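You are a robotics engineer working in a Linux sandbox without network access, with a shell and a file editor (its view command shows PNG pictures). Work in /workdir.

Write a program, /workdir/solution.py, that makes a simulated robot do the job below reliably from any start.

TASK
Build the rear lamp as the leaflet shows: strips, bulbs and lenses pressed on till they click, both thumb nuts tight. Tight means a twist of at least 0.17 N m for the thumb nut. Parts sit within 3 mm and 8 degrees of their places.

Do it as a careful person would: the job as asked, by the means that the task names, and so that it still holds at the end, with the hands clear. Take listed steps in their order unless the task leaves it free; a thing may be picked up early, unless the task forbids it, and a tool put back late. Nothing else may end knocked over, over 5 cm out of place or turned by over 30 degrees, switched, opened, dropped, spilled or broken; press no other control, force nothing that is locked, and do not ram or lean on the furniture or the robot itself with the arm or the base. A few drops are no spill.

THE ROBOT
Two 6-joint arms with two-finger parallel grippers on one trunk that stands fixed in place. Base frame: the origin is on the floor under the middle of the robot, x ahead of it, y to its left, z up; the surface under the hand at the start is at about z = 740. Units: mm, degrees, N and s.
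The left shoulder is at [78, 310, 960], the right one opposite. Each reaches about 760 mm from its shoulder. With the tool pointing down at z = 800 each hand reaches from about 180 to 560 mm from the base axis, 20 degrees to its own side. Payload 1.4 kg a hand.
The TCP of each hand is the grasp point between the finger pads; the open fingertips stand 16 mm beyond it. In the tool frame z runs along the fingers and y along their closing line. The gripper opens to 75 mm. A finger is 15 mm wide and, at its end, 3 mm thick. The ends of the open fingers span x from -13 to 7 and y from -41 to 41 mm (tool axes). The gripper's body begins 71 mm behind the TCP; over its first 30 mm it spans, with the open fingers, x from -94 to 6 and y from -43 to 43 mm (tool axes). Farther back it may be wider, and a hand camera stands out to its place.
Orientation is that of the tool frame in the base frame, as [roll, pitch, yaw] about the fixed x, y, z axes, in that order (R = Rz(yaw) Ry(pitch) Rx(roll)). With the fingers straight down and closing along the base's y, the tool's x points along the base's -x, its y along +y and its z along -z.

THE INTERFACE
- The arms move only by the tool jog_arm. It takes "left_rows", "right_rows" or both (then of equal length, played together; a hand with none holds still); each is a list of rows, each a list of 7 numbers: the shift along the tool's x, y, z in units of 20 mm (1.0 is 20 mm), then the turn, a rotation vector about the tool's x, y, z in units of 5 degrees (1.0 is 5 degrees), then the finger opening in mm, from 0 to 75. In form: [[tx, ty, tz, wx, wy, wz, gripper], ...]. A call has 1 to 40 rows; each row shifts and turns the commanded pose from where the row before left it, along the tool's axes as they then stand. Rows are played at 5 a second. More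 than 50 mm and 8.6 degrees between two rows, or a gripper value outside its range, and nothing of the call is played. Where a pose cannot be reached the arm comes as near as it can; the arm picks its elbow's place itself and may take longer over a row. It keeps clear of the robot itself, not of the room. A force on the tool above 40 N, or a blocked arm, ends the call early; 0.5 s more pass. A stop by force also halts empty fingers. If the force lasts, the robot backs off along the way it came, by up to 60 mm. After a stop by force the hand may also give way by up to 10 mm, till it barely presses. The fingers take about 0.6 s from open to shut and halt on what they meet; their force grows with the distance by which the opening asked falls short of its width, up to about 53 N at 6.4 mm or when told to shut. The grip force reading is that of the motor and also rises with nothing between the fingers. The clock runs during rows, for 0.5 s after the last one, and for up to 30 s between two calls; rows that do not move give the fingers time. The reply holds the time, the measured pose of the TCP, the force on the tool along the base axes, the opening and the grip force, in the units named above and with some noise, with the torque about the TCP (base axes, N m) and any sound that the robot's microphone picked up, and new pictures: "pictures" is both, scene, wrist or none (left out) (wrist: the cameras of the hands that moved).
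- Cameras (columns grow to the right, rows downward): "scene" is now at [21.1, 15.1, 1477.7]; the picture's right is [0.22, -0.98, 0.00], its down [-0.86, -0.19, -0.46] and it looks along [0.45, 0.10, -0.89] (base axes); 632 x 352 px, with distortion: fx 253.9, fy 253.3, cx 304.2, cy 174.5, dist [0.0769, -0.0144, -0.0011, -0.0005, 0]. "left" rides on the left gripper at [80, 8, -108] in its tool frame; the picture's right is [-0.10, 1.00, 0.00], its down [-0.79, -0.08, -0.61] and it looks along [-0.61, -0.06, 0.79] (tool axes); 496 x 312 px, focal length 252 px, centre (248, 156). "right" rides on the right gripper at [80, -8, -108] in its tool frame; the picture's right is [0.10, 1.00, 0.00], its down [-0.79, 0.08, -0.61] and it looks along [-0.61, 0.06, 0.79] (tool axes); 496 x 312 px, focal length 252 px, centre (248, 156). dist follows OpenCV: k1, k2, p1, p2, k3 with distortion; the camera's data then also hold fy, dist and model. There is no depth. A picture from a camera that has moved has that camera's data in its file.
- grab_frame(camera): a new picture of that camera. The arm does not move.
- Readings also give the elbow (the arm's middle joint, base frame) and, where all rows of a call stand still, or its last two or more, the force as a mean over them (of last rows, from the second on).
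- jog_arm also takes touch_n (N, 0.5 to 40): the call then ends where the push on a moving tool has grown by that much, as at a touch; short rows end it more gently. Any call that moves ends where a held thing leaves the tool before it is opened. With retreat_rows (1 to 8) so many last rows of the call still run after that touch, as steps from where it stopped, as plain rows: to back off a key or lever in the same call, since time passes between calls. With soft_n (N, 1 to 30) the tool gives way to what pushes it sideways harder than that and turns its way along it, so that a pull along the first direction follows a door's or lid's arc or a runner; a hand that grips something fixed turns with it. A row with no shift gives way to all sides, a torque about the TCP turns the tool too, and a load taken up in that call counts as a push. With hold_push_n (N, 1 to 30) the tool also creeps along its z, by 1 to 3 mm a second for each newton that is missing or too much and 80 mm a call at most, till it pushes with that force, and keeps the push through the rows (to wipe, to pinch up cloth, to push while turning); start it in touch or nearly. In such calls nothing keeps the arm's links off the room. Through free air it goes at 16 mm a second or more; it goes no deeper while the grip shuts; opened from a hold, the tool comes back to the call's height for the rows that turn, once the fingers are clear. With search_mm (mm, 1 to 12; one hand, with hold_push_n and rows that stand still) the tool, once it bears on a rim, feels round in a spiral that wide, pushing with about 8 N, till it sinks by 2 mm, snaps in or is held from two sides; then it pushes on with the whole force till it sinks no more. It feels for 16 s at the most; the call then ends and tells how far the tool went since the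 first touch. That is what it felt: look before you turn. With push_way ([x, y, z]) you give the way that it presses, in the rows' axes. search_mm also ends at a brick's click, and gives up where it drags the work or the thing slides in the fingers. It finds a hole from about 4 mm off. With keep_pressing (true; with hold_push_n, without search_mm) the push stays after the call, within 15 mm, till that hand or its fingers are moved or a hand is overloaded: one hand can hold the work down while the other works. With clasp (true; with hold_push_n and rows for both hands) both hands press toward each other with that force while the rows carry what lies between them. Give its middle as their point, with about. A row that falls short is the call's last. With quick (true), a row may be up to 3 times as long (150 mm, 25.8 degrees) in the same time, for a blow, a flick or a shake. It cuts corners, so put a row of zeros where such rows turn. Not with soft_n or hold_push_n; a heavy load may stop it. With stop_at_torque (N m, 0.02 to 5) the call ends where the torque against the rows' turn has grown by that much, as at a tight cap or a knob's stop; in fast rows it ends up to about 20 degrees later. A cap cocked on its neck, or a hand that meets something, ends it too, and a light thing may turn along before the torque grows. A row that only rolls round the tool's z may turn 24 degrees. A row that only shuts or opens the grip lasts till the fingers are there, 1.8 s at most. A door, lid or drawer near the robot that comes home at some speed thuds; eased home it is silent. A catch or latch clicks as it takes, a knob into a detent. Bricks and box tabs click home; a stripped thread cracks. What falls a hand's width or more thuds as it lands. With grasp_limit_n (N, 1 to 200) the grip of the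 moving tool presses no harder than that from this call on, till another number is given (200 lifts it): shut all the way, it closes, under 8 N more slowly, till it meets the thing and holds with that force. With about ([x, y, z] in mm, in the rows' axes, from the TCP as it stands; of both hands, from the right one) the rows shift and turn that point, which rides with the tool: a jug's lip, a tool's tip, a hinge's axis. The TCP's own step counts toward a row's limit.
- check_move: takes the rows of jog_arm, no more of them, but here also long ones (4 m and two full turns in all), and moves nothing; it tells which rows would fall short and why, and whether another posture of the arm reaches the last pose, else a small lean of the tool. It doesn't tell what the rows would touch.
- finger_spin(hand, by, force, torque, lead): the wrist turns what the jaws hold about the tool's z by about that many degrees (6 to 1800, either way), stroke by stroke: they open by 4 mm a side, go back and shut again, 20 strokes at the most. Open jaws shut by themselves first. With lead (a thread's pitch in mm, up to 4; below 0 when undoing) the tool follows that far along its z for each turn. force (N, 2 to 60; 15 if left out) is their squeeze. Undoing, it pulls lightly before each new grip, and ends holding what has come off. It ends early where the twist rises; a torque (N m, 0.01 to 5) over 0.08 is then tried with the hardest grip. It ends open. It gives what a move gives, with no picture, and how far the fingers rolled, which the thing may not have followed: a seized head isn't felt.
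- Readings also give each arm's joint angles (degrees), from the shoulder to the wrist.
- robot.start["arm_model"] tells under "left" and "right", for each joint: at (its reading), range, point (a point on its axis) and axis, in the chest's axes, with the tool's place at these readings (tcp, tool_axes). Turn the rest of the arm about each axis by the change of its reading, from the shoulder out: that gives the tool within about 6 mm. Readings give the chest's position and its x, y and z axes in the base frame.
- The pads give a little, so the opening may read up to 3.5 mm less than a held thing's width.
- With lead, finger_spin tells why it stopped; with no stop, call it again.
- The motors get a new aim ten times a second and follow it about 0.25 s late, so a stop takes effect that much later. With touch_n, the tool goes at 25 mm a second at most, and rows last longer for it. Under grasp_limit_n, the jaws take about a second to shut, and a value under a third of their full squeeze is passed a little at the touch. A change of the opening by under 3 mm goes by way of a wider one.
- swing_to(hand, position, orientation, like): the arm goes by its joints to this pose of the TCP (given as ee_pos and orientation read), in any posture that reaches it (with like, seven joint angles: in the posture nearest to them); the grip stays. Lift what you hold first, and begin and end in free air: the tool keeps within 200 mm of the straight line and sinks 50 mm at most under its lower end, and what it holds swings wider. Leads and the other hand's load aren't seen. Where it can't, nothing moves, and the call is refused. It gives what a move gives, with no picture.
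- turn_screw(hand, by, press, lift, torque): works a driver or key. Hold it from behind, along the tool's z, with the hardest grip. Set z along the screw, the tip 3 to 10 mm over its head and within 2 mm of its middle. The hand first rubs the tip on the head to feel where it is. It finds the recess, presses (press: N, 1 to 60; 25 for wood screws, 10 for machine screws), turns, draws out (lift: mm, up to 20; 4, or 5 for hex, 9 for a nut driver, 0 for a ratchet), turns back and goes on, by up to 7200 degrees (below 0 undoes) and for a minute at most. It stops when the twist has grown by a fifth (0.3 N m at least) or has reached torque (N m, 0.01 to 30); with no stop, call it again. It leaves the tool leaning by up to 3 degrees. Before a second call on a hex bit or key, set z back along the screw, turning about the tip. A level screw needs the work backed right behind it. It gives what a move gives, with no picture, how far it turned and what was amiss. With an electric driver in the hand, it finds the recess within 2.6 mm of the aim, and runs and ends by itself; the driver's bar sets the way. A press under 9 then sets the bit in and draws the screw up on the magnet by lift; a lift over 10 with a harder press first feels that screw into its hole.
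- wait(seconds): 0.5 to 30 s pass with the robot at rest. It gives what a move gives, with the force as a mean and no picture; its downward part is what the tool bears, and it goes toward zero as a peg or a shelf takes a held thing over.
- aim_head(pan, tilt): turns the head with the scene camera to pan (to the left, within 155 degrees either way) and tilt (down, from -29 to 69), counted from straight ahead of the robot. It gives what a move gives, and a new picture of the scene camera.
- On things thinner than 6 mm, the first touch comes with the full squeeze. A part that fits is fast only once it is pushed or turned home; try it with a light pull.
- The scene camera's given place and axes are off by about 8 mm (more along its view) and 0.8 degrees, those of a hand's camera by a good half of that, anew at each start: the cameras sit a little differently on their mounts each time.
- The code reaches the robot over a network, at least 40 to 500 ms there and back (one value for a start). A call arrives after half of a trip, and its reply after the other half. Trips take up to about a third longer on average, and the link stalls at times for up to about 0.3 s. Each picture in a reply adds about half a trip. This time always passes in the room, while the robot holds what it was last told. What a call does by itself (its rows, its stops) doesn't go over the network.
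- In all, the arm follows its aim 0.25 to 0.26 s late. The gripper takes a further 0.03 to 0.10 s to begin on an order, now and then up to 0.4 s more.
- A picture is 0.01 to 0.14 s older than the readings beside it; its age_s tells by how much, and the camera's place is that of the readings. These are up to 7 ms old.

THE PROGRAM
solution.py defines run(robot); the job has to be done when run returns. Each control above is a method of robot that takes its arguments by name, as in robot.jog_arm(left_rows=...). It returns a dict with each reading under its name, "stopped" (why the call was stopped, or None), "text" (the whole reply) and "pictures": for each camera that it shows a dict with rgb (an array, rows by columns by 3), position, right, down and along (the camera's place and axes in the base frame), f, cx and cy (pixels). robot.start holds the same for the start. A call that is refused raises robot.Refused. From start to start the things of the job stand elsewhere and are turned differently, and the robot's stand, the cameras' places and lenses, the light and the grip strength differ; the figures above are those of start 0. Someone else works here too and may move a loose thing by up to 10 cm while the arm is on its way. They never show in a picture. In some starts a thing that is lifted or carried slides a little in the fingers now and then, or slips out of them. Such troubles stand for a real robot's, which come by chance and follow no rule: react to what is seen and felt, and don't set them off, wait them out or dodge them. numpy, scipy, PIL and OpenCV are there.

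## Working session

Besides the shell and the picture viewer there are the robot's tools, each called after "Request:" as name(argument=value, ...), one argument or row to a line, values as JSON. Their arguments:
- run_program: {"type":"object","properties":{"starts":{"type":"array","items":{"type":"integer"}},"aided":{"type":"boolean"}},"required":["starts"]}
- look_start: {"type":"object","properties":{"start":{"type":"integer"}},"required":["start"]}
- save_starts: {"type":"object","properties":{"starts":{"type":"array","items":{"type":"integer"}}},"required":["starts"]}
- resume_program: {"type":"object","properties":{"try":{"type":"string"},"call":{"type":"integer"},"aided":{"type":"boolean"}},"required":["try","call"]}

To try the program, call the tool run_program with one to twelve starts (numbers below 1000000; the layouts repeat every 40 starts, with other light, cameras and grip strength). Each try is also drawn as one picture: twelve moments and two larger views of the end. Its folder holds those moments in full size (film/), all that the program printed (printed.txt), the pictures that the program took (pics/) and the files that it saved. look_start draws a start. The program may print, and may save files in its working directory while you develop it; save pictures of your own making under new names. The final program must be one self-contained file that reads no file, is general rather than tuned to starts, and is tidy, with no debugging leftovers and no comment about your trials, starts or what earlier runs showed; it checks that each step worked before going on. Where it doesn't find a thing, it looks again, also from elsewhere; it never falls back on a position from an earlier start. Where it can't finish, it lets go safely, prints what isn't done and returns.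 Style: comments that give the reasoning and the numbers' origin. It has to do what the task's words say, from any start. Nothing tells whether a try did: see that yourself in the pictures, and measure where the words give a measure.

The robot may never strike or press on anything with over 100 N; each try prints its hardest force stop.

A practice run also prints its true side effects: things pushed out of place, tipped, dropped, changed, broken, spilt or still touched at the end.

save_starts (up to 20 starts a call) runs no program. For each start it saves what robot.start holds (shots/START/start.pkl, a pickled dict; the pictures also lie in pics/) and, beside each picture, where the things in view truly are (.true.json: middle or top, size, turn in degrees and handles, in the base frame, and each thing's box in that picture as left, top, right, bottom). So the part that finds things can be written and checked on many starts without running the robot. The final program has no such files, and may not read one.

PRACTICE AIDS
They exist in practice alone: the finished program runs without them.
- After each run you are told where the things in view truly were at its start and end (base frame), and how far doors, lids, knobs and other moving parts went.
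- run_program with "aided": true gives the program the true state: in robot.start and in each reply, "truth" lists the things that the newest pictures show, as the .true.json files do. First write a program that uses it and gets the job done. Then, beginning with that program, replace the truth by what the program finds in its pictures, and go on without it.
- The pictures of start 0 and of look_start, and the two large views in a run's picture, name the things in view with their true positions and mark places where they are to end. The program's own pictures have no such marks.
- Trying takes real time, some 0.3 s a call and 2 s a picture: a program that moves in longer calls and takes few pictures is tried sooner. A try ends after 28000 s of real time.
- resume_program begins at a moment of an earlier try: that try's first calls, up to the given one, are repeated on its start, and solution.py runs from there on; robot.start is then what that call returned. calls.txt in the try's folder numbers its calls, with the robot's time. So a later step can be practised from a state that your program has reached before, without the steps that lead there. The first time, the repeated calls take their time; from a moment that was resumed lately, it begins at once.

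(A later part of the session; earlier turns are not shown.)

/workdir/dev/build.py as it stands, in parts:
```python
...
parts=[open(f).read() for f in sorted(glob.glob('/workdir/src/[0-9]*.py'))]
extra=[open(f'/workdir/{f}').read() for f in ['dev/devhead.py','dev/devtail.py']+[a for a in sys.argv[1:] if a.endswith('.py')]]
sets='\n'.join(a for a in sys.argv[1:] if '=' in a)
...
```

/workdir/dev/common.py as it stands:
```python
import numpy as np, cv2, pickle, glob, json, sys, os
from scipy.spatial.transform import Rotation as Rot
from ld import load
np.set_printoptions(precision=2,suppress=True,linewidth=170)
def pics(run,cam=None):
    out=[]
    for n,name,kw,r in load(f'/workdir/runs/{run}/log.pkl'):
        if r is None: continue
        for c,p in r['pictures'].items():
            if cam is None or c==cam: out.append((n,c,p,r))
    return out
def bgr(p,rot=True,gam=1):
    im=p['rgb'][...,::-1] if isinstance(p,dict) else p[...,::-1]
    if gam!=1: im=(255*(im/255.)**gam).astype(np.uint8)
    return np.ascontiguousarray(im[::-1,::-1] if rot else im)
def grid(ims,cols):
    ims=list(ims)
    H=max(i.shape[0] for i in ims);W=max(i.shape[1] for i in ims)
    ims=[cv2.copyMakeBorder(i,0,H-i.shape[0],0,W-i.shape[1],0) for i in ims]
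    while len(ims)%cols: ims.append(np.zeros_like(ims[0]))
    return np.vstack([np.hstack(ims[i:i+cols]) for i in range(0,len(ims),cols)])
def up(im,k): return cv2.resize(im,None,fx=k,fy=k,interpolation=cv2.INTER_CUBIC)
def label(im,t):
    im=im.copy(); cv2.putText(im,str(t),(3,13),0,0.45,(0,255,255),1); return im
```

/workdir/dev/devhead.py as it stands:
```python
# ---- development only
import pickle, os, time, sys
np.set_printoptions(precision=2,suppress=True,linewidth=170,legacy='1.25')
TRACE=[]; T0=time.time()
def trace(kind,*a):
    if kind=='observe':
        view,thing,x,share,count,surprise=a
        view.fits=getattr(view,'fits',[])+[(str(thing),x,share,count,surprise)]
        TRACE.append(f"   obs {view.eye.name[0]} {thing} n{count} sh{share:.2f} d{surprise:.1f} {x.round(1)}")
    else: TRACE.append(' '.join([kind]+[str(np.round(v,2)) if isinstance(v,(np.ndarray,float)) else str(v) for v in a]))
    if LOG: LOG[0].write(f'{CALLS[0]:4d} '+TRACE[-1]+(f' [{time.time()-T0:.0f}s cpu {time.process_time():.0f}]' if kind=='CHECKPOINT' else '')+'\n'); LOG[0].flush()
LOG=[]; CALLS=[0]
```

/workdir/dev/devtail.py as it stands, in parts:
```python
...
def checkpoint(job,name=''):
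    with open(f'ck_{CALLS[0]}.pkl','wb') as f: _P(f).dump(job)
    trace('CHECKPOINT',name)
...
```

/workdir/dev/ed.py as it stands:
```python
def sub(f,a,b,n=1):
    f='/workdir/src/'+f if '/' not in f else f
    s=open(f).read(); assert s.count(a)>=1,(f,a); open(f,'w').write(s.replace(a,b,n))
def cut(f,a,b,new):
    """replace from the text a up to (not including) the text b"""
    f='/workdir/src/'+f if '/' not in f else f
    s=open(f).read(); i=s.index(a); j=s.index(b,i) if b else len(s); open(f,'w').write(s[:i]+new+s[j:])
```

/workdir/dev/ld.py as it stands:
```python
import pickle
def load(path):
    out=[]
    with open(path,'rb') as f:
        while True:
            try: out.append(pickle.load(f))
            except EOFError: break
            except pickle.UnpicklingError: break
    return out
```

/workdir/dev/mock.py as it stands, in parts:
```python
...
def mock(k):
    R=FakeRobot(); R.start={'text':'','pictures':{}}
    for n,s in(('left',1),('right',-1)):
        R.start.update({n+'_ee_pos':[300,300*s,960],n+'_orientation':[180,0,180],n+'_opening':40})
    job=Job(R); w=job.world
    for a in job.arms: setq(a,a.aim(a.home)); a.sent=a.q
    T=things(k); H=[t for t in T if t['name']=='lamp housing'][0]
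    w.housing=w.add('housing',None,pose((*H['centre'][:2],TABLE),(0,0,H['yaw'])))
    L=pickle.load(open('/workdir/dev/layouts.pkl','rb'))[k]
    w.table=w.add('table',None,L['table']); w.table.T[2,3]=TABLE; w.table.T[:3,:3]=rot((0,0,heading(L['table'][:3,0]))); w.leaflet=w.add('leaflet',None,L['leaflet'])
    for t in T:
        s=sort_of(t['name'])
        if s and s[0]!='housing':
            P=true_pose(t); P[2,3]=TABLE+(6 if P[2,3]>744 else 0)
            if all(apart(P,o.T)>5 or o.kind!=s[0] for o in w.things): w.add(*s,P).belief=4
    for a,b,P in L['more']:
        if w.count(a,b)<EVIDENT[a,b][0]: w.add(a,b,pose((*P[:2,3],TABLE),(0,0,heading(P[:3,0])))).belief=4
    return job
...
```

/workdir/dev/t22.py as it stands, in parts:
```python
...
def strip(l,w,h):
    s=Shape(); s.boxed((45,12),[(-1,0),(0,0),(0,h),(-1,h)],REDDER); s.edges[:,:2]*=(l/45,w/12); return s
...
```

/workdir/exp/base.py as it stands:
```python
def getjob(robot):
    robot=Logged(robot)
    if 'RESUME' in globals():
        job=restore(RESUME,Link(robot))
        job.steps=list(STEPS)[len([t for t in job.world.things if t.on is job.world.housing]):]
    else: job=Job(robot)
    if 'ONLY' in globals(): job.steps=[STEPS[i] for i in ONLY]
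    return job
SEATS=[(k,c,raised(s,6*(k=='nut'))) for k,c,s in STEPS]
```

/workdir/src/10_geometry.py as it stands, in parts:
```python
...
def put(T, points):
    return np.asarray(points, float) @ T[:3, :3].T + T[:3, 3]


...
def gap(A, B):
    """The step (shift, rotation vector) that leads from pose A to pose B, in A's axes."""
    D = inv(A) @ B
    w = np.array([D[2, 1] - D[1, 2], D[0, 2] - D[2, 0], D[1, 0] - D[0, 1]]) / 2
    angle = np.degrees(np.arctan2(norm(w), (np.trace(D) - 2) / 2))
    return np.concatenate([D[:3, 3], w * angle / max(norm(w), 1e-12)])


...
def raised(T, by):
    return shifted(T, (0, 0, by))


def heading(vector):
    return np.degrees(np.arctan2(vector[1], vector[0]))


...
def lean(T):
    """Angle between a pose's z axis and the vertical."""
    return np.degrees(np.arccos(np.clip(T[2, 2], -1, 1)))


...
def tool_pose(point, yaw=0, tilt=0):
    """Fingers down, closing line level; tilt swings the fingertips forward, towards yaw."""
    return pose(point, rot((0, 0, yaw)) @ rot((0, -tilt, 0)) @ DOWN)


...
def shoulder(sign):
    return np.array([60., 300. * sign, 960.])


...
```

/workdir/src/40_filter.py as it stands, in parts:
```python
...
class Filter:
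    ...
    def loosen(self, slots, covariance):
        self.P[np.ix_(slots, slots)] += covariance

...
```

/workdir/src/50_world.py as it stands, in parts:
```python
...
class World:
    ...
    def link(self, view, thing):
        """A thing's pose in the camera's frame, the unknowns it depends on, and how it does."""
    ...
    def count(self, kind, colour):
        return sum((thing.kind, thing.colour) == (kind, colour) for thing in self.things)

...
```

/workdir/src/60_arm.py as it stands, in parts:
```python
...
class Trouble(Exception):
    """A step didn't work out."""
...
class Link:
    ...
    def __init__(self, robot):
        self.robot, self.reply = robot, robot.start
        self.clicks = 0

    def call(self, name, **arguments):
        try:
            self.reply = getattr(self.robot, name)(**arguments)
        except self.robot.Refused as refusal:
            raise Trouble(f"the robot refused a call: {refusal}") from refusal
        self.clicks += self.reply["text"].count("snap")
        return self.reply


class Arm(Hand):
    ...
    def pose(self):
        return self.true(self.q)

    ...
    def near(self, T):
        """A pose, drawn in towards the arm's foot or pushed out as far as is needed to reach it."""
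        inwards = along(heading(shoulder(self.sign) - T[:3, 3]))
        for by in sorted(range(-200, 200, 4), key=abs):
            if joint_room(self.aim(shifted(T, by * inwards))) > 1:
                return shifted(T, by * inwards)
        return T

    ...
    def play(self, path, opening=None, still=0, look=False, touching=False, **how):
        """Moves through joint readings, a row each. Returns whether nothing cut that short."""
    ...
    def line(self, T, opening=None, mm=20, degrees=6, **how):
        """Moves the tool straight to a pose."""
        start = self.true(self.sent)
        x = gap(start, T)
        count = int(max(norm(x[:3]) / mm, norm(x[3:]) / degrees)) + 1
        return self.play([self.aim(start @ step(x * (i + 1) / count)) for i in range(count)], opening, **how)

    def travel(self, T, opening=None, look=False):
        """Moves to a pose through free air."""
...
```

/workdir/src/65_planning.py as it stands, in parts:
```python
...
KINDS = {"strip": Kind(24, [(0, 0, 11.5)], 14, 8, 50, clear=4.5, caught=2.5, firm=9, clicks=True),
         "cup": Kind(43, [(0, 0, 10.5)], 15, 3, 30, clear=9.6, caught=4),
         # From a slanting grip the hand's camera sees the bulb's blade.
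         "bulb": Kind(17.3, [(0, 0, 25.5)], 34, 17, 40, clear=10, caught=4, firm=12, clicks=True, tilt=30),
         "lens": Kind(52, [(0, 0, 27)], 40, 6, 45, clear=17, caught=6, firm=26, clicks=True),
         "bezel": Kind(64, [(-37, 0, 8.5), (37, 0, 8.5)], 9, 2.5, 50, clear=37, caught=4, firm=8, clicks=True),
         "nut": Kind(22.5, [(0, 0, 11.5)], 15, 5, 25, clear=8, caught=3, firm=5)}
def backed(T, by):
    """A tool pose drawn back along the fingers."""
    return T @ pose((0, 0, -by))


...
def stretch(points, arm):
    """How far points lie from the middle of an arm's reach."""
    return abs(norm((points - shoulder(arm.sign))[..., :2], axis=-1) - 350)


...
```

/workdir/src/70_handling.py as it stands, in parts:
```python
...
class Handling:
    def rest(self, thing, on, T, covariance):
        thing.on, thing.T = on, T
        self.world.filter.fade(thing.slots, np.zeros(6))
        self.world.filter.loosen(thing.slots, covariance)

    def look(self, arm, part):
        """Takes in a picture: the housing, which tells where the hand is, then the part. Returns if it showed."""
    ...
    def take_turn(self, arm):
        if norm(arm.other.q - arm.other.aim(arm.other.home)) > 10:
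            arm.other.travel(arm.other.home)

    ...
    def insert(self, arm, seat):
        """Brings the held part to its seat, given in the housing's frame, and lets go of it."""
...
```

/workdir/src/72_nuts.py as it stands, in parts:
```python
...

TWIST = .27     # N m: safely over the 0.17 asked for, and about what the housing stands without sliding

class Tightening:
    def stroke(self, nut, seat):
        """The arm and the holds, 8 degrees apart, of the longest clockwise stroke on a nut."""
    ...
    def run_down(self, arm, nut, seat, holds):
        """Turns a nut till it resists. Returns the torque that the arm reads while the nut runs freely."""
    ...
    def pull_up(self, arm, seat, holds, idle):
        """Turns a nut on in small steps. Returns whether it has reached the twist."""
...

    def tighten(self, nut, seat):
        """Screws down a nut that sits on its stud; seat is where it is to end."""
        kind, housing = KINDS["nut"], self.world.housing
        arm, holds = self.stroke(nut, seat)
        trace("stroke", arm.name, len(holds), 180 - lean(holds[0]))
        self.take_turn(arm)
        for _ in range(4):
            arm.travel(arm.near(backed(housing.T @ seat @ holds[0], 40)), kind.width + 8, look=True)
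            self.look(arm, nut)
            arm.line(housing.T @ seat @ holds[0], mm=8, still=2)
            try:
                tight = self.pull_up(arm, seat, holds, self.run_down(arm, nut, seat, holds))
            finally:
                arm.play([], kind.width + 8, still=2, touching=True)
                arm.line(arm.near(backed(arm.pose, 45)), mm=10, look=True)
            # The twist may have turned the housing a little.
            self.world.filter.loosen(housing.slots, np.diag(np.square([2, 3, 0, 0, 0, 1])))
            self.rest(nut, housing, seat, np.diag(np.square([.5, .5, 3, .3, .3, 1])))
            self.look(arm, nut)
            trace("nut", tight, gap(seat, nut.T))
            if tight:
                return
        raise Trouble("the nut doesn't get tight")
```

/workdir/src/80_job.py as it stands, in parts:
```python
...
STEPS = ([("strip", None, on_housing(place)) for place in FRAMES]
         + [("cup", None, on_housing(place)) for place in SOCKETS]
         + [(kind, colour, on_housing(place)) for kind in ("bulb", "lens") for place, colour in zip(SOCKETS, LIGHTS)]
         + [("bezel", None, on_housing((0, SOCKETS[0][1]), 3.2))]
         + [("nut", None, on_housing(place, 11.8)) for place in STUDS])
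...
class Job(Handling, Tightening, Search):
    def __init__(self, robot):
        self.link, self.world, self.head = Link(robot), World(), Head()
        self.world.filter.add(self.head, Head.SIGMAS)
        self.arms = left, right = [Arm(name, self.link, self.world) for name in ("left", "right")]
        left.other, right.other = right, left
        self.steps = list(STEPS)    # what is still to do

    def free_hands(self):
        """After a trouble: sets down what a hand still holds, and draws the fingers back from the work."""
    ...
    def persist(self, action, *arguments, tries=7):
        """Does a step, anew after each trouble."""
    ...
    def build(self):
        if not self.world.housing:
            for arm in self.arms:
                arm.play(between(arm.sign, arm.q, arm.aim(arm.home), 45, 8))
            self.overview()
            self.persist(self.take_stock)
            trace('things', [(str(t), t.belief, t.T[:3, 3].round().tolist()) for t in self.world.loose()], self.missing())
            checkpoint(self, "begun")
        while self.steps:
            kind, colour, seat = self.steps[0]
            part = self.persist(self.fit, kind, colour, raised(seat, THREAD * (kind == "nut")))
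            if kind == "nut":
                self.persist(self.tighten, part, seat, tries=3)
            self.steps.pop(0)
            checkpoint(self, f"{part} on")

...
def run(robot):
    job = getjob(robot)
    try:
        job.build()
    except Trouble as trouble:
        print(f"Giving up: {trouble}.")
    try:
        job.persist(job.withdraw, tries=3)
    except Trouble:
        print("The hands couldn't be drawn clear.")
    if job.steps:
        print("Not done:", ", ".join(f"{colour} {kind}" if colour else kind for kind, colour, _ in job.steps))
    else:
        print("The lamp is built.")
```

```bash
cd /workdir; python - <<'E'
import re
for l in open('runs/028_start0/trace.txt'):
    l=l.strip()
    if ' T ' in l: print('      ',re.sub(r"[\[\]'()]|\.0|orang|red l|clear",'',l)[4:150])
    else: print(re.sub(r' (t|o|g|Mz)=[-0-9.]+','',l)[:140],end='')
E
```

```text
312 jog_arm l 5  p=[456.0, 114.0, 837.4] F=[-6.5, 2.9, 0.3]313 jog_arm l 9  p=[456.7, 113.3, 788.2] F=[-0.15, -0.43, 0.7]314 jog_arm l 2 {'grasp_limit_n': 50} p=[456.5, 113.0, 788.2] F=[1.61, -1.22, 1.68]315 jog_arm l 4  p=[456.6, 113.0, 788.4] F=[-0.76, 0.22, -0.44]       T 1 bezel, 772, 767, 776, , 784, 764, 804, , 784, 764, 804, , 784, 764, 804, , 784, 764, 804
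316 jog_arm l 4  p=[456.6, 113.0, 788.6] F=[-0.98, 0.35, -0.93]       T 2 bezel, 772, 767, 776, , 784, 764, 804, , 784, 764, 804, , 784, 764, 804, , 784, 764, 804
317 jog_arm l 4  p=[456.0, 112.7, 789.0] F=[2.73, -1.63, -1.37]       T 3 bezel, 772, 767, 777, , 784, 764, 804, , 784, 764, 804, , 784, 764, 804, , 784, 764, 804
318 jog_arm l 4  p=[457.0, 112.8, 790.4] F=[-0.09, 0.34, -1.65]       T 4 bezel, 773, 768, 778, , 784, 764, 804, , 784, 764, 804, , 784, 764, 804, , 784, 764, 804
319 jog_arm l 4  p=[456.6, 112.9, 792.5] F=[2.13, -1.15, -1.26]       T 6 bezel, 775, 770, 780, , 784, 764, 804, , 784, 764, 804, , 784, 764, 804, , 784, 764, 804
320 jog_arm l 4  p=[457.2, 113.2, 794.4] F=[-0.36, 0.19, -1.44]       T 8 bezel, 777, 772, 782, , 784, 764, 804, , 784, 764, 804, , 784, 764, 804, , 784, 764, 804
321 jog_arm l 4  p=[456.3, 112.8, 795.3] F=[0.31, -0.18, -2.22]       T 10 bezel, 778, 773, 783, , 784, 764, 804, , 784, 764, 804, , 784, 764, 804, , 784, 764, 804
322 jog_arm l 4  p=[457.1, 113.1, 799.1] F=[-0.93, 0.53, -1.74]       T 13 bezel, 782, 777, 787, , 784, 764, 804, , 784, 764, 804, , 784, 764, 804, , 784, 764, 804
323 jog_arm l 4  p=[456.7, 113.8, 801.6] F=[0.51, -0.33, -2.26]       T 16 bezel, 784, 779, 789, , 784, 764, 804, , 784, 764, 804, , 784, 764, 804, , 784, 764, 804
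324 jog_arm l 4  p=[456.5, 113.4, 799.5] F=[0.91, -0.65, -0.31]       T 12 bezel, 783, 777, 788, , 784, 764, 804, , 784, 764, 804, , 784, 764, 804, , 784, 764, 804
325 jog_arm l 4  p=[457.4, 112.7, 796.0] F=[-0.27, 0.19, 0.1]       T 8 bezel, 779, 774, 785, , 784, 764, 804, , 784, 764, 804, , 784, 764, 804, , 784, 764, 804
326 jog_arm l 4  p=[456.4, 113.0, 793.3] F=[0.16, -0.06, -0.11]       T 5 bezel, 776, 771, 782, , 784, 764, 804, , 784, 764, 804, , 784, 764, 804, , 784, 764, 804
327 jog_arm l 4  p=[456.8, 112.9, 790.6] F=[-1.62, 0.99, 0.26]       T 3 bezel, 774, 768, 779, , 784, 764, 804, , 784, 764, 804, , 784, 764, 804, , 784, 764, 804
328 jog_arm l 4  p=[456.5, 113.6, 790.0] F=[1.43, -0.88, -0.65]       T 2 bezel, 773, 768, 778, , 784, 764, 804, , 784, 764, 804, , 784, 764, 804, , 784, 764, 804
329 jog_arm l 4  p=[457.0, 113.0, 789.2] F=[-0.15, 0.2, 0.23]       T 1 bezel, 772, 767, 778, , 784, 764, 804, , 784, 764, 804, , 784, 764, 804, , 784, 764, 804
330 jog_arm l 4  p=[456.5, 113.2, 788.7] F=[1.25, -0.68, 0.87]       T 0 bezel, 772, 767, 777, , 784, 764, 804, , 784, 764, 804, , 784, 764, 804, , 784, 764, 804
331 jog_arm l 4  p=[456.6, 113.3, 788.2] F=[-1.94, 0.37, 1.87]       T -1 bezel, 772, 767, 776, , 784, 764, 804, , 784, 764, 804, , 784, 764, 804, , 784, 764, 804
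332 jog_arm l 4  p=[456.5, 113.4, 787.9] F=[-1.79, 0.82, 2.99]       T -2 bezel, 772, 767, 776, , 784, 764, 804, , 784, 764, 804, , 784, 764, 804, , 784, 764, 804
333 jog_arm l 4  p=[456.8, 113.9, 787.5] F=[-2.77, 1.17, 5.18]       T -4 bezel, 772, 767, 776, , 784, 764, 804, , 784, 764, 804, , 784, 764, 804, , 784, 764, 804
334 jog_arm l 4  p=[456.6, 114.0, 786.7] F=[0.99, -0.96, 11.62]       T -8 bezel, 772, 767, 776, , 784, 764, 804, , 784, 764, 804, , 784, 764, 804, , 784, 764, 804
335 jog_arm l 4  p=[456.3, 114.0, 786.2] F=[0.53, -0.46, 15.43]       T -12 bezel, 772, 767, 776, , 784, 764, 804, , 784, 764, 804, , 784, 764, 804, , 784, 764, 804
336 jog_arm l 4  p=[456.0, 114.1, 785.3] F=[0.94, -0.86, 20.85]       T -16 bezel, 772, 767, 776, , 784, 764, 804, , 784, 764, 804, , 784, 764, 804, , 784, 764, 804
337 jog_arm l 4  p=[457.0, 113.3, 788.6] F=[-3.17, 1.45, 0.09]       T 0 bezel, 772, 767, 777, , 784, 764, 804, , 784, 764, 804, , 784, 764, 804, , 784, 764, 804
338 jog_arm l 3  p=[457.2, 113.2, 788.6] F=[-0.55, 0.23, 0.4]339 jog_arm l 5  p=[455.5, 114.3, 846.5] F=[1.6, -0.5, -0.4]340 jog_arm l 2  p=[455.4, 114.2, 848.7] F=[-1.2, 0.56, -0.25]341 jog_arm l 9  p=[454.4, 263.1, 841.7] F=[4.3, -0.1, -0.8]342 jog_arm l 13  p=[453.9, 263.1, 824.4] F=[-0.35, 0.26, 0.78]       T lens, 2 bezel, 772, 767, 776, , 784, 764, 804, , 784, 764, 804, , 784, 764, 804, , 784, 764, 804
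343 jog_arm l 5  p=[453.9, 263.1, 820.4] F=[0.12, 0.35, 0.76]       T lens, -2 bezel, 772, 767, 776, , 784, 764, 804, , 784, 764, 804, , 784, 764, 804, , 784, 764, 804
344 jog_arm l 6  p=[453.8, 263.2, 819.0] F=[1.87, 0.23, 5.9]       T lens, -6 bezel, 772, 767, 776, , 784, 764, 804, , 784, 764, 804, , 784, 764, 804, , 784, 764, 804
345 jog_arm l 5  p=[453.9, 263.4, 818.1] F=[-1.28, 0.66, 11.07]       T lens, -10 bezel, 772, 767, 776, , 784, 764, 804, , 784, 764, 804, , 784, 764, 804, , 784, 764, 804
346 jog_arm l 5  p=[453.5, 264.7, 817.3] F=[3.39, -0.36, 18.33]       T lens, -14 bezel, 772, 767, 776, , 784, 764, 804, , 784, 764, 804, , 784, 764, 804, , 784, 764, 804
347 jog_arm l 5  p=[453.0, 264.5, 816.5] F=[2.52, -0.4, 22.72]       T lens, -18 bezel, 772, 767, 776, , 784, 764, 804, , 784, 764, 804, , 784, 764, 804, , 784, 764, 804
348 jog_arm l 8  p=[453.8, 264.5, 817.9] F=[-1.56, 0.02, 12.29]       T lens, -10 bezel, 772, 767, 776, , 784, 764, 804, , 784, 764, 804, , 784, 764, 804, , 784, 764, 804
349 jog_arm l 9  p=[454.8, 263.2, 821.0] F=[-1.76, 0.23, -0.3]       T lens, 0 bezel, 772, 767, 776, , 784, 764, 804, , 784, 764, 804, , 784, 764, 804, , 784, 764, 804
350 jog_arm l 13  p=[453.8, 262.7, 839.7] F=[0.16, -0.01, -1.07]       T lens, 20 bezel, 772, 767, 776, , 784, 764, 804, , 784, 764, 804, , 784, 764, 804, , 784, 764, 804
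351 jog_arm l 8  p=[454.4, 114.7, 841.6] F=[5.9, -2.8, -1.1]352 jog_arm l 13  p=[454.5, 114.1, 825.1] F=[0.59, -0.13, 0.64]       T lens, 2 bezel, 772, 767, 776, , 784, 764, 804, , 784, 764, 804, , 784, 764, 804, , 784, 764, 804
353 jog_arm l 5  p=[454.9, 114.3, 820.9] F=[0.01, -0.1, 0.3]       T lens, -2 bezel, 772, 767, 776, , 784, 764, 804, , 784, 764, 804, , 784, 764, 804, , 784, 764, 804
354 jog_arm l 5  p=[455.2, 114.7, 819.9] F=[1.96, -0.78, 4.72]       T lens, -6 bezel, 772, 767, 776, , 784, 764, 804, , 784, 764, 804, , 784, 764, 804, , 784, 764, 804
355 jog_arm l 6  p=[455.1, 114.9, 819.3] F=[3.18, -1.6, 9.85]       T lens, -10 bezel, 772, 767, 776, , 784, 764, 804, , 784, 764, 804, , 784, 764, 804, , 784, 764, 804
356 jog_arm l 5  p=[454.8, 114.6, 818.5] F=[0.17, -0.46, 14.21]       T lens, -14 bezel, 772, 767, 776, , 784, 764, 804, , 784, 764, 804, , 784, 764, 804, , 784, 764, 804
357 jog_arm l 5  p=[454.4, 114.5, 817.7] F=[3.89, -2.35, 19.62]       T lens, -18 bezel, 772, 767, 776, , 784, 764, 804, , 784, 764, 804, , 784, 764, 804, , 784, 764, 804
358 jog_arm l 7  p=[455.0, 114.5, 819.2] F=[0.6, -0.61, 9.03]       T lens, -10 bezel, 772, 767, 776, , 784, 764, 804, , 784, 764, 804, , 784, 764, 804, , 784, 764, 804
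359 jog_arm l 9  p=[456.5, 113.4, 822.7] F=[-1.61, 0.84, -0.18]       T lens, 0 bezel, 772, 767, 776, , 784, 764, 804, , 784, 764, 804, , 784, 764, 804, , 784, 764, 804
360 jog_arm l 14  p=[454.8, 114.0, 841.1] F=[0.41, -0.39, -1.31]       T lens, 20 bezel, 772, 767, 776, , 784, 764, 804, , 784, 764, 804, , 784, 764, 804, , 784, 764, 804
```

```bash
cd /workdir; grep -h "lower\|felt\|CHECKPOINT\|heard" runs/023_start0/trace.txt | sed 's/jog_arm.*g=[0-9.]*//' | awk '{printf "%s | ", $0} /CHECKPOINT.* on/{print ""}' | sed -E 's/\[ *(-?[0-9.]+) +(-?[0-9.]+) +(-?[0-9.]+) [^]]*\]/z=\3/g; s/lower //g; s/\[[0-9]+s cpu [0-9]+\]//g; s/ +/ /g' | cut -c1-420; grep -h "heard" runs/01[0-9]*/trace.txt runs/02[01]*/trace.txt | cut -c1-150; sed -n 28,40p runs/019_start0/calls.txt | cut -c1-150
```

```text
 58 CHECKPOINT strip over | 60 2.5 z=2.56 0.19 | 61 heard: snap | 61 -1.5 z=0.49 4.29 | 65 CHECKPOINT strip on | 
 74 CHECKPOINT cup over | 76 7.6 z=8.59 2.3 | 77 3.6 z=4.71 1.2 | 78 -0.4 z=0.8 3.36 | 79 -4.4 z=-0.29 11.61 | 83 CHECKPOINT cup on | 
 91 CHECKPOINT cup over | 93 7.6 z=8.17 0.72 | 94 3.6 z=5.98 7.61 | 95 felt z=-0.49 6.12 True | 99 CHECKPOINT cup on | 
 108 CHECKPOINT cup over | 110 7.6 z=9.73 4.65 | 111 3.6 z=8.43 7.53 | 112 felt z=3.02 7.74 False | 115 CHECKPOINT cup over | 117 7.6 z=9.1 0.98 | 118 3.6 z=5.7 0.57 | 119 -0.4 z=2.52 3.59 | 120 -4.4 z=1.34 9.14 | 124 CHECKPOINT cup on | 
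 133 CHECKPOINT cup over | 135 7.6 z=8.67 0.13 | 136 3.6 z=4.44 -0.01 | 137 -0.4 z=1.94 0.81 | 138 -4.4 z=-1.88 3.62 | 139 -8.4 z=-2.59 7.68 | 143 CHECKPOINT cup on | 
 152 CHECKPOINT orange bulb over | 154 8 z=8.22 0.72 | 155 4 z=4.37 0.87 | 156 0 z=0.38 1.03 | 157 heard: snap | 157 -4 z=-1.89 8.79 | 161 CHECKPOINT orange bulb on | 
 170 CHECKPOINT red bulb over | 172 8 z=7.64 0.78 | 173 4 z=6.56 7.89 | 174 the left tool went since the first touch: [-0.6, -2.8, -9.4] heard: snap stopped in row 3 (left hand): it sank and bears again, or is held from two sides; the commanded pose is now the measured one | 174 felt z=-1.96 8.3 True | 178 CHECKPOINT red bulb on | 
 187 CHECKPOINT white bulb over | 189 8 z=9. 1.11 | 190 4 z=4.58 1.55 | 191 0 z=1.17 0.98 | 192 heard: snap | 192 -4 z=-1.48 5.87 | 196 CHECKPOINT white bulb on | 
 206 CHECKPOINT red bulb over | 208 8 z=8.18 0.86 | 209 4 z=3.63 0.61 | 210 0 z=1.14 0.83 | 211 heard: snap | 211 -4 z=-1.93 3.88 | 215 CHECKPOINT red bulb on | 
 224 CHECKPOINT orange lens over | 226 15 z=15.08 -0.09 | 227 11 z=10.6 -0.02 | 228 7 z=7.4 0.26 | 229 3 z=3.42 0.58 | 230 heard: snap | 230 -1 z=0.42 4.02 | 234 CHECKPOINT orange lens on | 
 242 CHECKPOINT red lens over | 244 15 z=16.03 1.07 | 245 11 z=11.73 0.8 | 246 7 z=7.85 0.89 | 247 3 z=3.68 0.8 | 248 heard: snap | 248 -1 z=-0.2 -0.3 | 252 CHECKPOINT red lens on | 
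 260 CHECKPOINT white lens over | 262 15 z=16.29 0.51 | 263 11 z=12.79 0.74 | 264 7 z=7.79 0.4 | 265 3 z=3.5 0.79 | 266 heard: snap | 266 -1 z=0.5 3.35 | 270 CHECKPOINT white lens on | 
 278 CHECKPOINT red lens over | 280 15 z=14.89 0.36 | 281 11 z=10.99 0.59 | 282 7 z=6.16 -0.09 | 283 3 z=3.37 0.76 | 284 heard: snap | 284 -1 z=0.2 1.48 | 288 CHECKPOINT red lens on | 
  41 jog_arm l 4  t=81.2 p=[398.5, 248.0, 784.5] F=[-0.12, 0.09, 3.72] Mz=0.02 o=23.2 g=36.0 heard: snap
  40 jog_arm l 9  t=79.1 p=[398.5, 246.6, 784.5] F=[-2.23, 1.49, 6.01] Mz=0.0 o=23.2 g=37.2 heard: snap
 106 jog_arm l 4  t=198.2 p=[451.9, 262.2, 799.0] F=[2.39, -0.48, 15.43] Mz=0.04 o=51.9 g=41.8 heard: snap
 134 jog_arm l 4  t=266.8 p=[448.1, 256.0, 797.8] F=[-0.95, 0.07, 2.74] Mz=0.05 o=16.5 g=37.5 heard: snap
  33 jog_arm l 5  t=72.6 p=[398.4, 245.6, 782.5] F=[-2.51, 0.35, 10.5] Mz=0.04 o=23.2 g=35.7 heard: snap
  60 jog_arm r 5  t=124.0 p=[394.1, 47.2, 785.2] F=[0.67, 1.58, 4.46] Mz=-0.01 o=23.2 g=35.2 heard: snap
  90 jog_arm l 6  t=251.1 p=[399.0, 248.4, 784.5] F=[-2.75, 0.59, 1.98] Mz=-0.02 o=23.2 g=35.3 heard: snap
  45 jog_arm l 5  t=108.7 p=[398.8, 247.9, 787.3] F=[-0.1, -0.04, 1.69] Mz=-0.01 o=23.0 g=36.5 heard: snap
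28 71.4 s jog_arm
29 73.7 s jog_arm
30 76.2 s jog_arm
31 78.3 s jog_arm
32 81.9 s jog_arm
33 84.1 s jog_arm
34 86.4 s jog_arm
35 90.3 s jog_arm
36 92.1 s jog_arm
37 93.8 s jog_arm
38 95.3 s jog_arm
39 96.3 s jog_arm
40 97.4 s jog_arm
```

```bash
cd /workdir; cat > /tmp/a.py <<'E'
import sys; sys.path.insert(0,'/workdir/dev')
from common import load
import glob
for run,idx in (('023',-1),('024',0),('024',-1),('027',0),('028',0),('025',0)):
    d=glob.glob(f'/workdir/runs/{run}_*')[0]
    n,name,kw,r=list(load(d+'/log.pkl'))[idx]
    print(run,n,r['t'],r['left_ee_pos'],r['left_force'],[(t['name'][:8],t['centre'],t['foot_top_z'],t['tilt'],t['yaw']) for t in r.get('truth',[]) if 'lens' in t['name'] and t['centre'][1]<120])
E
python /tmp/a.py
```

```text
023 288 573.2 [450.5, 43.3, 852.6] [0.1, 1.1, -1.3] [('clear le', [454.0, 113.0, 784.0], [764.0, 804.0], 0, 72.0), ('red lens', [454.0, 39.0, 784.0], [764.0, 804.0], 0, 106.0)]
024 0 573.5 [450.7, 44.7, 852.9] [4.2, -3.2, 0.8] [('clear le', [453.0, 114.0, 784.0], [764.0, 804.0], 0, 72.0), ('red lens', [453.0, 40.0, 785.0], [765.0, 805.0], 0, 106.0)]
024 311 611.2 [458.1, 113.7, 836.6] [5.1, -2.5, -0.3] [('clear le', [453.0, 114.0, 784.0], [764.0, 804.0], 0, 72.0), ('red lens', [453.0, 40.0, 784.0], [764.0, 804.0], 0, 106.0)]
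027 0 611.2 [458.1, 113.6, 836.8] [6.1, -3.7, 0.3] [('clear le', [453.0, 114.0, 784.0], [764.0, 804.0], 0, 72.0), ('red lens', [453.0, 40.0, 784.0], [764.0, 804.0], 0, 106.0)]
028 0 611.2 [458.1, 113.6, 836.8] [6.1, -3.7, 0.3] [('clear le', [453.0, 114.0, 784.0], [764.0, 804.0], 0, 72.0), ('red lens', [453.0, 40.0, 784.0], [764.0, 804.0], 0, 106.0)]
025 0 611.2 [458.1, 113.6, 836.8] [6.1, -3.7, 0.3] [('clear le', [453.0, 114.0, 784.0], [764.0, 804.0], 0, 72.0), ('red lens', [453.0, 40.0, 784.0], [764.0, 804.0], 0, 106.0)]
```

```bash
cd /workdir; for d in runs/005_* runs/006_*; do echo $d $(stat -c '%y' $d/solution.py | cut -c12-19) $(stat -c '%y' $d/log.pkl 2>/dev/null| cut -c12-19) $(stat -c '%w' $d/log.pkl 2>/dev/null| cut -c12-19) $(stat -c '%y' $d/film.png | cut -c12-19) $(tail -1 $d/calls.txt); done; sed -n 100,131p runs/027_start0/trace.txt | grep jog | cut -c1-140; nproc
```

```text
runs/005_start0 00:23:52 00:25:09 00:23:53 00:00:00 95 142.0 s jog_arm
runs/005_start40 00:23:53 00:25:15 00:23:53 00:00:00 95 153.5 s jog_arm
runs/005_start80 00:23:53 00:23:54 00:23:54 00:00:00
runs/006_start41 00:37:03 00:38:43 00:37:03 00:00:00 67 137.0 s jog_arm
runs/006_start43 00:36:32 00:38:06 00:36:32 00:00:00 66 119.3 s jog_arm
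runs/006_start44 00:36:23 00:37:50 00:36:24 00:00:00 64 109.5 s jog_arm
runs/006_start47 00:36:36 00:38:09 00:36:36 00:00:00 64 116.0 s jog_arm
runs/006_start55 00:36:34 00:38:11 00:36:35 00:00:00 65 127.2 s jog_arm
runs/006_start64 00:37:12 00:38:45 00:37:13 00:00:00 65 112.8 s jog_arm
 383 jog_arm l 3  t=831.0 p=[449.3, 320.9, 795.3] F=[-1.95, -0.19, 0.36] Mz=0.16 o=22.2 g=40.6
 385 jog_arm l 3  t=833.4 p=[449.2, 321.4, 795.3] F=[-2.13, -0.62, 0.26] Mz=0.23 o=22.2 g=40.5
 387 jog_arm l 3  t=835.9 p=[449.3, 321.1, 795.3] F=[-1.9, -0.58, 0.69] Mz=0.21 o=22.2 g=41.0
 389 jog_arm l 3  t=838.3 p=[449.2, 321.4, 795.4] F=[-0.6, -0.56, 0.4] Mz=0.26 o=22.2 g=41.3 heard: pop
 391 jog_arm l 3  t=840.8 p=[449.3, 321.4, 795.6] F=[-3.31, -1.04, -0.15] Mz=0.23 o=22.2 g=40.8
 393 jog_arm l 3  t=843.2 p=[449.4, 321.7, 795.6] F=[1.12, -0.08, 0.79] Mz=0.26 o=22.2 g=41.1
 395 jog_arm l 3  t=845.6 p=[450.1, 321.8, 795.7] F=[-1.18, -0.3, 0.1] Mz=0.35 o=22.2 g=41.7
 397 jog_arm l 3  t=848.1 p=[450.2, 321.9, 795.7] F=[-2.19, 0.16, 0.65] Mz=0.24 o=22.2 g=41.3
 399 jog_arm l 3  t=850.5 p=[450.4, 322.0, 795.8] F=[-1.37, 0.15, -0.14] Mz=0.4 o=22.2 g=41.3
 401 jog_arm l 2  t=852.8 p=[450.3, 322.1, 795.9] F=[1.6, 1.3, -0.2] Mz=0.0 o=22.2 g=41.4
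 402 jog_arm l 3  t=854.3 p=[450.4, 321.7, 796.0] F=[-0.35, 0.35, -0.99] Mz=0.01 o=30.2 g=0.0
 403 jog_arm l 2  t=855.3 p=[450.5, 321.6, 796.1] F=[-0.06, 0.3, -0.66] Mz=-0.02 o=30.2 g=0.1
 404 jog_arm l 6  t=857.2 p=[450.3, 321.1, 840.2] F=[0.7, 0.2, -1.4] Mz=0.0 o=30.2 g=0.1
2
tail: cannot open 'runs/005_start80/calls.txt' for reading: No such file or directory
```

```bash
cd /workdir; python - <<'E'
import sys; sys.path.insert(0,'/workdir/dev')
from ed import *
sub('65_planning.py','caught=4, firm=8, clicks=True)','caught=4, firm=8)')
sub('60_arm.py','        self.clicks = 0\n','        self.clicks = self.pops = 0\n')
sub('60_arm.py','''        self.clicks += self.reply["text"].count("snap")
''','''        self.clicks += self.reply["text"].count("snap")
        self.pops += self.reply["text"].count("pop")
''')
cut('72_nuts.py','    def tighten(',None,'''    def tighten(self, nut, seat, fully):
        """Screws down a nut that sits on its stud, till it resists or fully; seat is where it is to end."""
        kind, housing = KINDS["nut"], self.world.housing
        arm, holds = self.stroke(nut, seat)
        trace("stroke", arm.name, len(holds), 180 - lean(holds[0]))
        self.take_turn(arm)
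        for _ in range(4):
            arm.travel(arm.near(backed(housing.T @ seat @ holds[0], 40)), kind.width + 8, look=True)
            self.look(arm, nut)
            arm.line(housing.T @ seat @ holds[0], mm=8, still=2)
            try:
                if nut not in self.idle:
                    self.idle[nut] = self.run_down(arm, nut, seat, holds)
                    trace("run down", self.idle[nut])
                tight = not fully or self.pull_up(arm, seat, holds, self.idle[nut])
            finally:
                arm.play([], kind.width + 8, still=2, touching=True)
                arm.line(arm.near(backed(arm.pose, 45)), mm=10, look=True)
            # The twist may have turned the housing a little.
            self.world.filter.loosen(housing.slots, np.diag(np.square([2, 3, 0, 0, 0, 1])))
            self.rest(nut, housing, seat, np.diag(np.square([.5, .5, 3, .3, .3, 1])))
            self.look(arm, nut)
            trace("nut", tight, gap(seat, nut.T))
            if tight:
                return
        raise Trouble("the nut doesn't get tight")
''')
sub('72_nuts.py','TWIST = .27 ','TWIST = .25 ')
sub('80_job.py','''                self.persist(self.tighten, part, seat, tries=3)
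''','''                self.persist(self.tighten, part, seat, bool(self.idle) or not ALTERNATE(self), tries=3)
                if len(self.idle) == 2 and ALTERNATE(self):
                    self.persist(self.tighten, next(iter(self.idle)), STEPS[-2][2], True, tries=3)
''')
sub('80_job.py','''        self.steps = list(STEPS)    # what is still to do
''','''        self.steps = list(STEPS)    # what is still to do
        self.idle = {}
''')
sub('80_job.py','''        job.build()
''','''        job.build()
        probe(job)
''')
sub('dev/devhead.py'.replace('dev/','/workdir/dev/'),"cpu {time.process_time():.0f}]'","cpu {time.process_time():.0f} rss {__import__(\"resource\").getrusage(0).ru_maxrss//1024}]'")
E
cat >> exp/base.py <<'E'
def ALTERNATE(job): return int(job.world.housing.slots[0]+abs(job.link.robot.start['left_ee_pos'][0])*10)%3!=0
def probe(job):
    trace('PROBE',ALTERNATE(job),job.link.clicks,job.link.pops); checkpoint(job,'built')
    if job.link.clicks-job.link.pops>=10: return
    for lens in [t for t in job.world.things if t.kind=='lens']:
        arm=min(job.arms,key=lambda a:stretch(lens.pose[:3,3],a)); job.take_turn(arm)
        top=tool_pose(put(lens.pose,(0,0,40+16)),heading(lens.pose[:3,3]-shoulder(arm.sign)))
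        arm.travel(arm.near(raised(top,25)),0)
        for h in (2,-4,-10,-18,-6,25):
            arm.line(raised(top,h),mm=3,still=3,touching=True)
        trace('PROBE',str(lens),job.link.clicks,job.link.pops)
E
sed -i "s/^def trace(kind,\*a):/def trace(kind,*a):/" dev/devhead.py; python dev/build.py exp/base.py; grep -n "CHECKPOINT" dev/devhead.py | cut -c1-250; free -m
```

```text
built 2161
11:    if LOG: LOG[0].write(f'{CALLS[0]:4d} '+TRACE[-1]+(f' [{time.time()-T0:.0f}s cpu {time.process_time():.0f} rss {__import__("resource").getrusage(0).ru_maxrss//1024}]' if kind=='CHECKPOINT' else '')+'\n'); LOG[0].flush()
               total        used        free      shared  buff/cache   available
Mem:            3984         325        3606          13         273        3659
Swap:              0           0           0
```

```bash
cd /workdir; df -h . | tail -1; du -sh runs
```

```text
/dev/vda        252G  2.9G   79G   4% /
731M	runs
```

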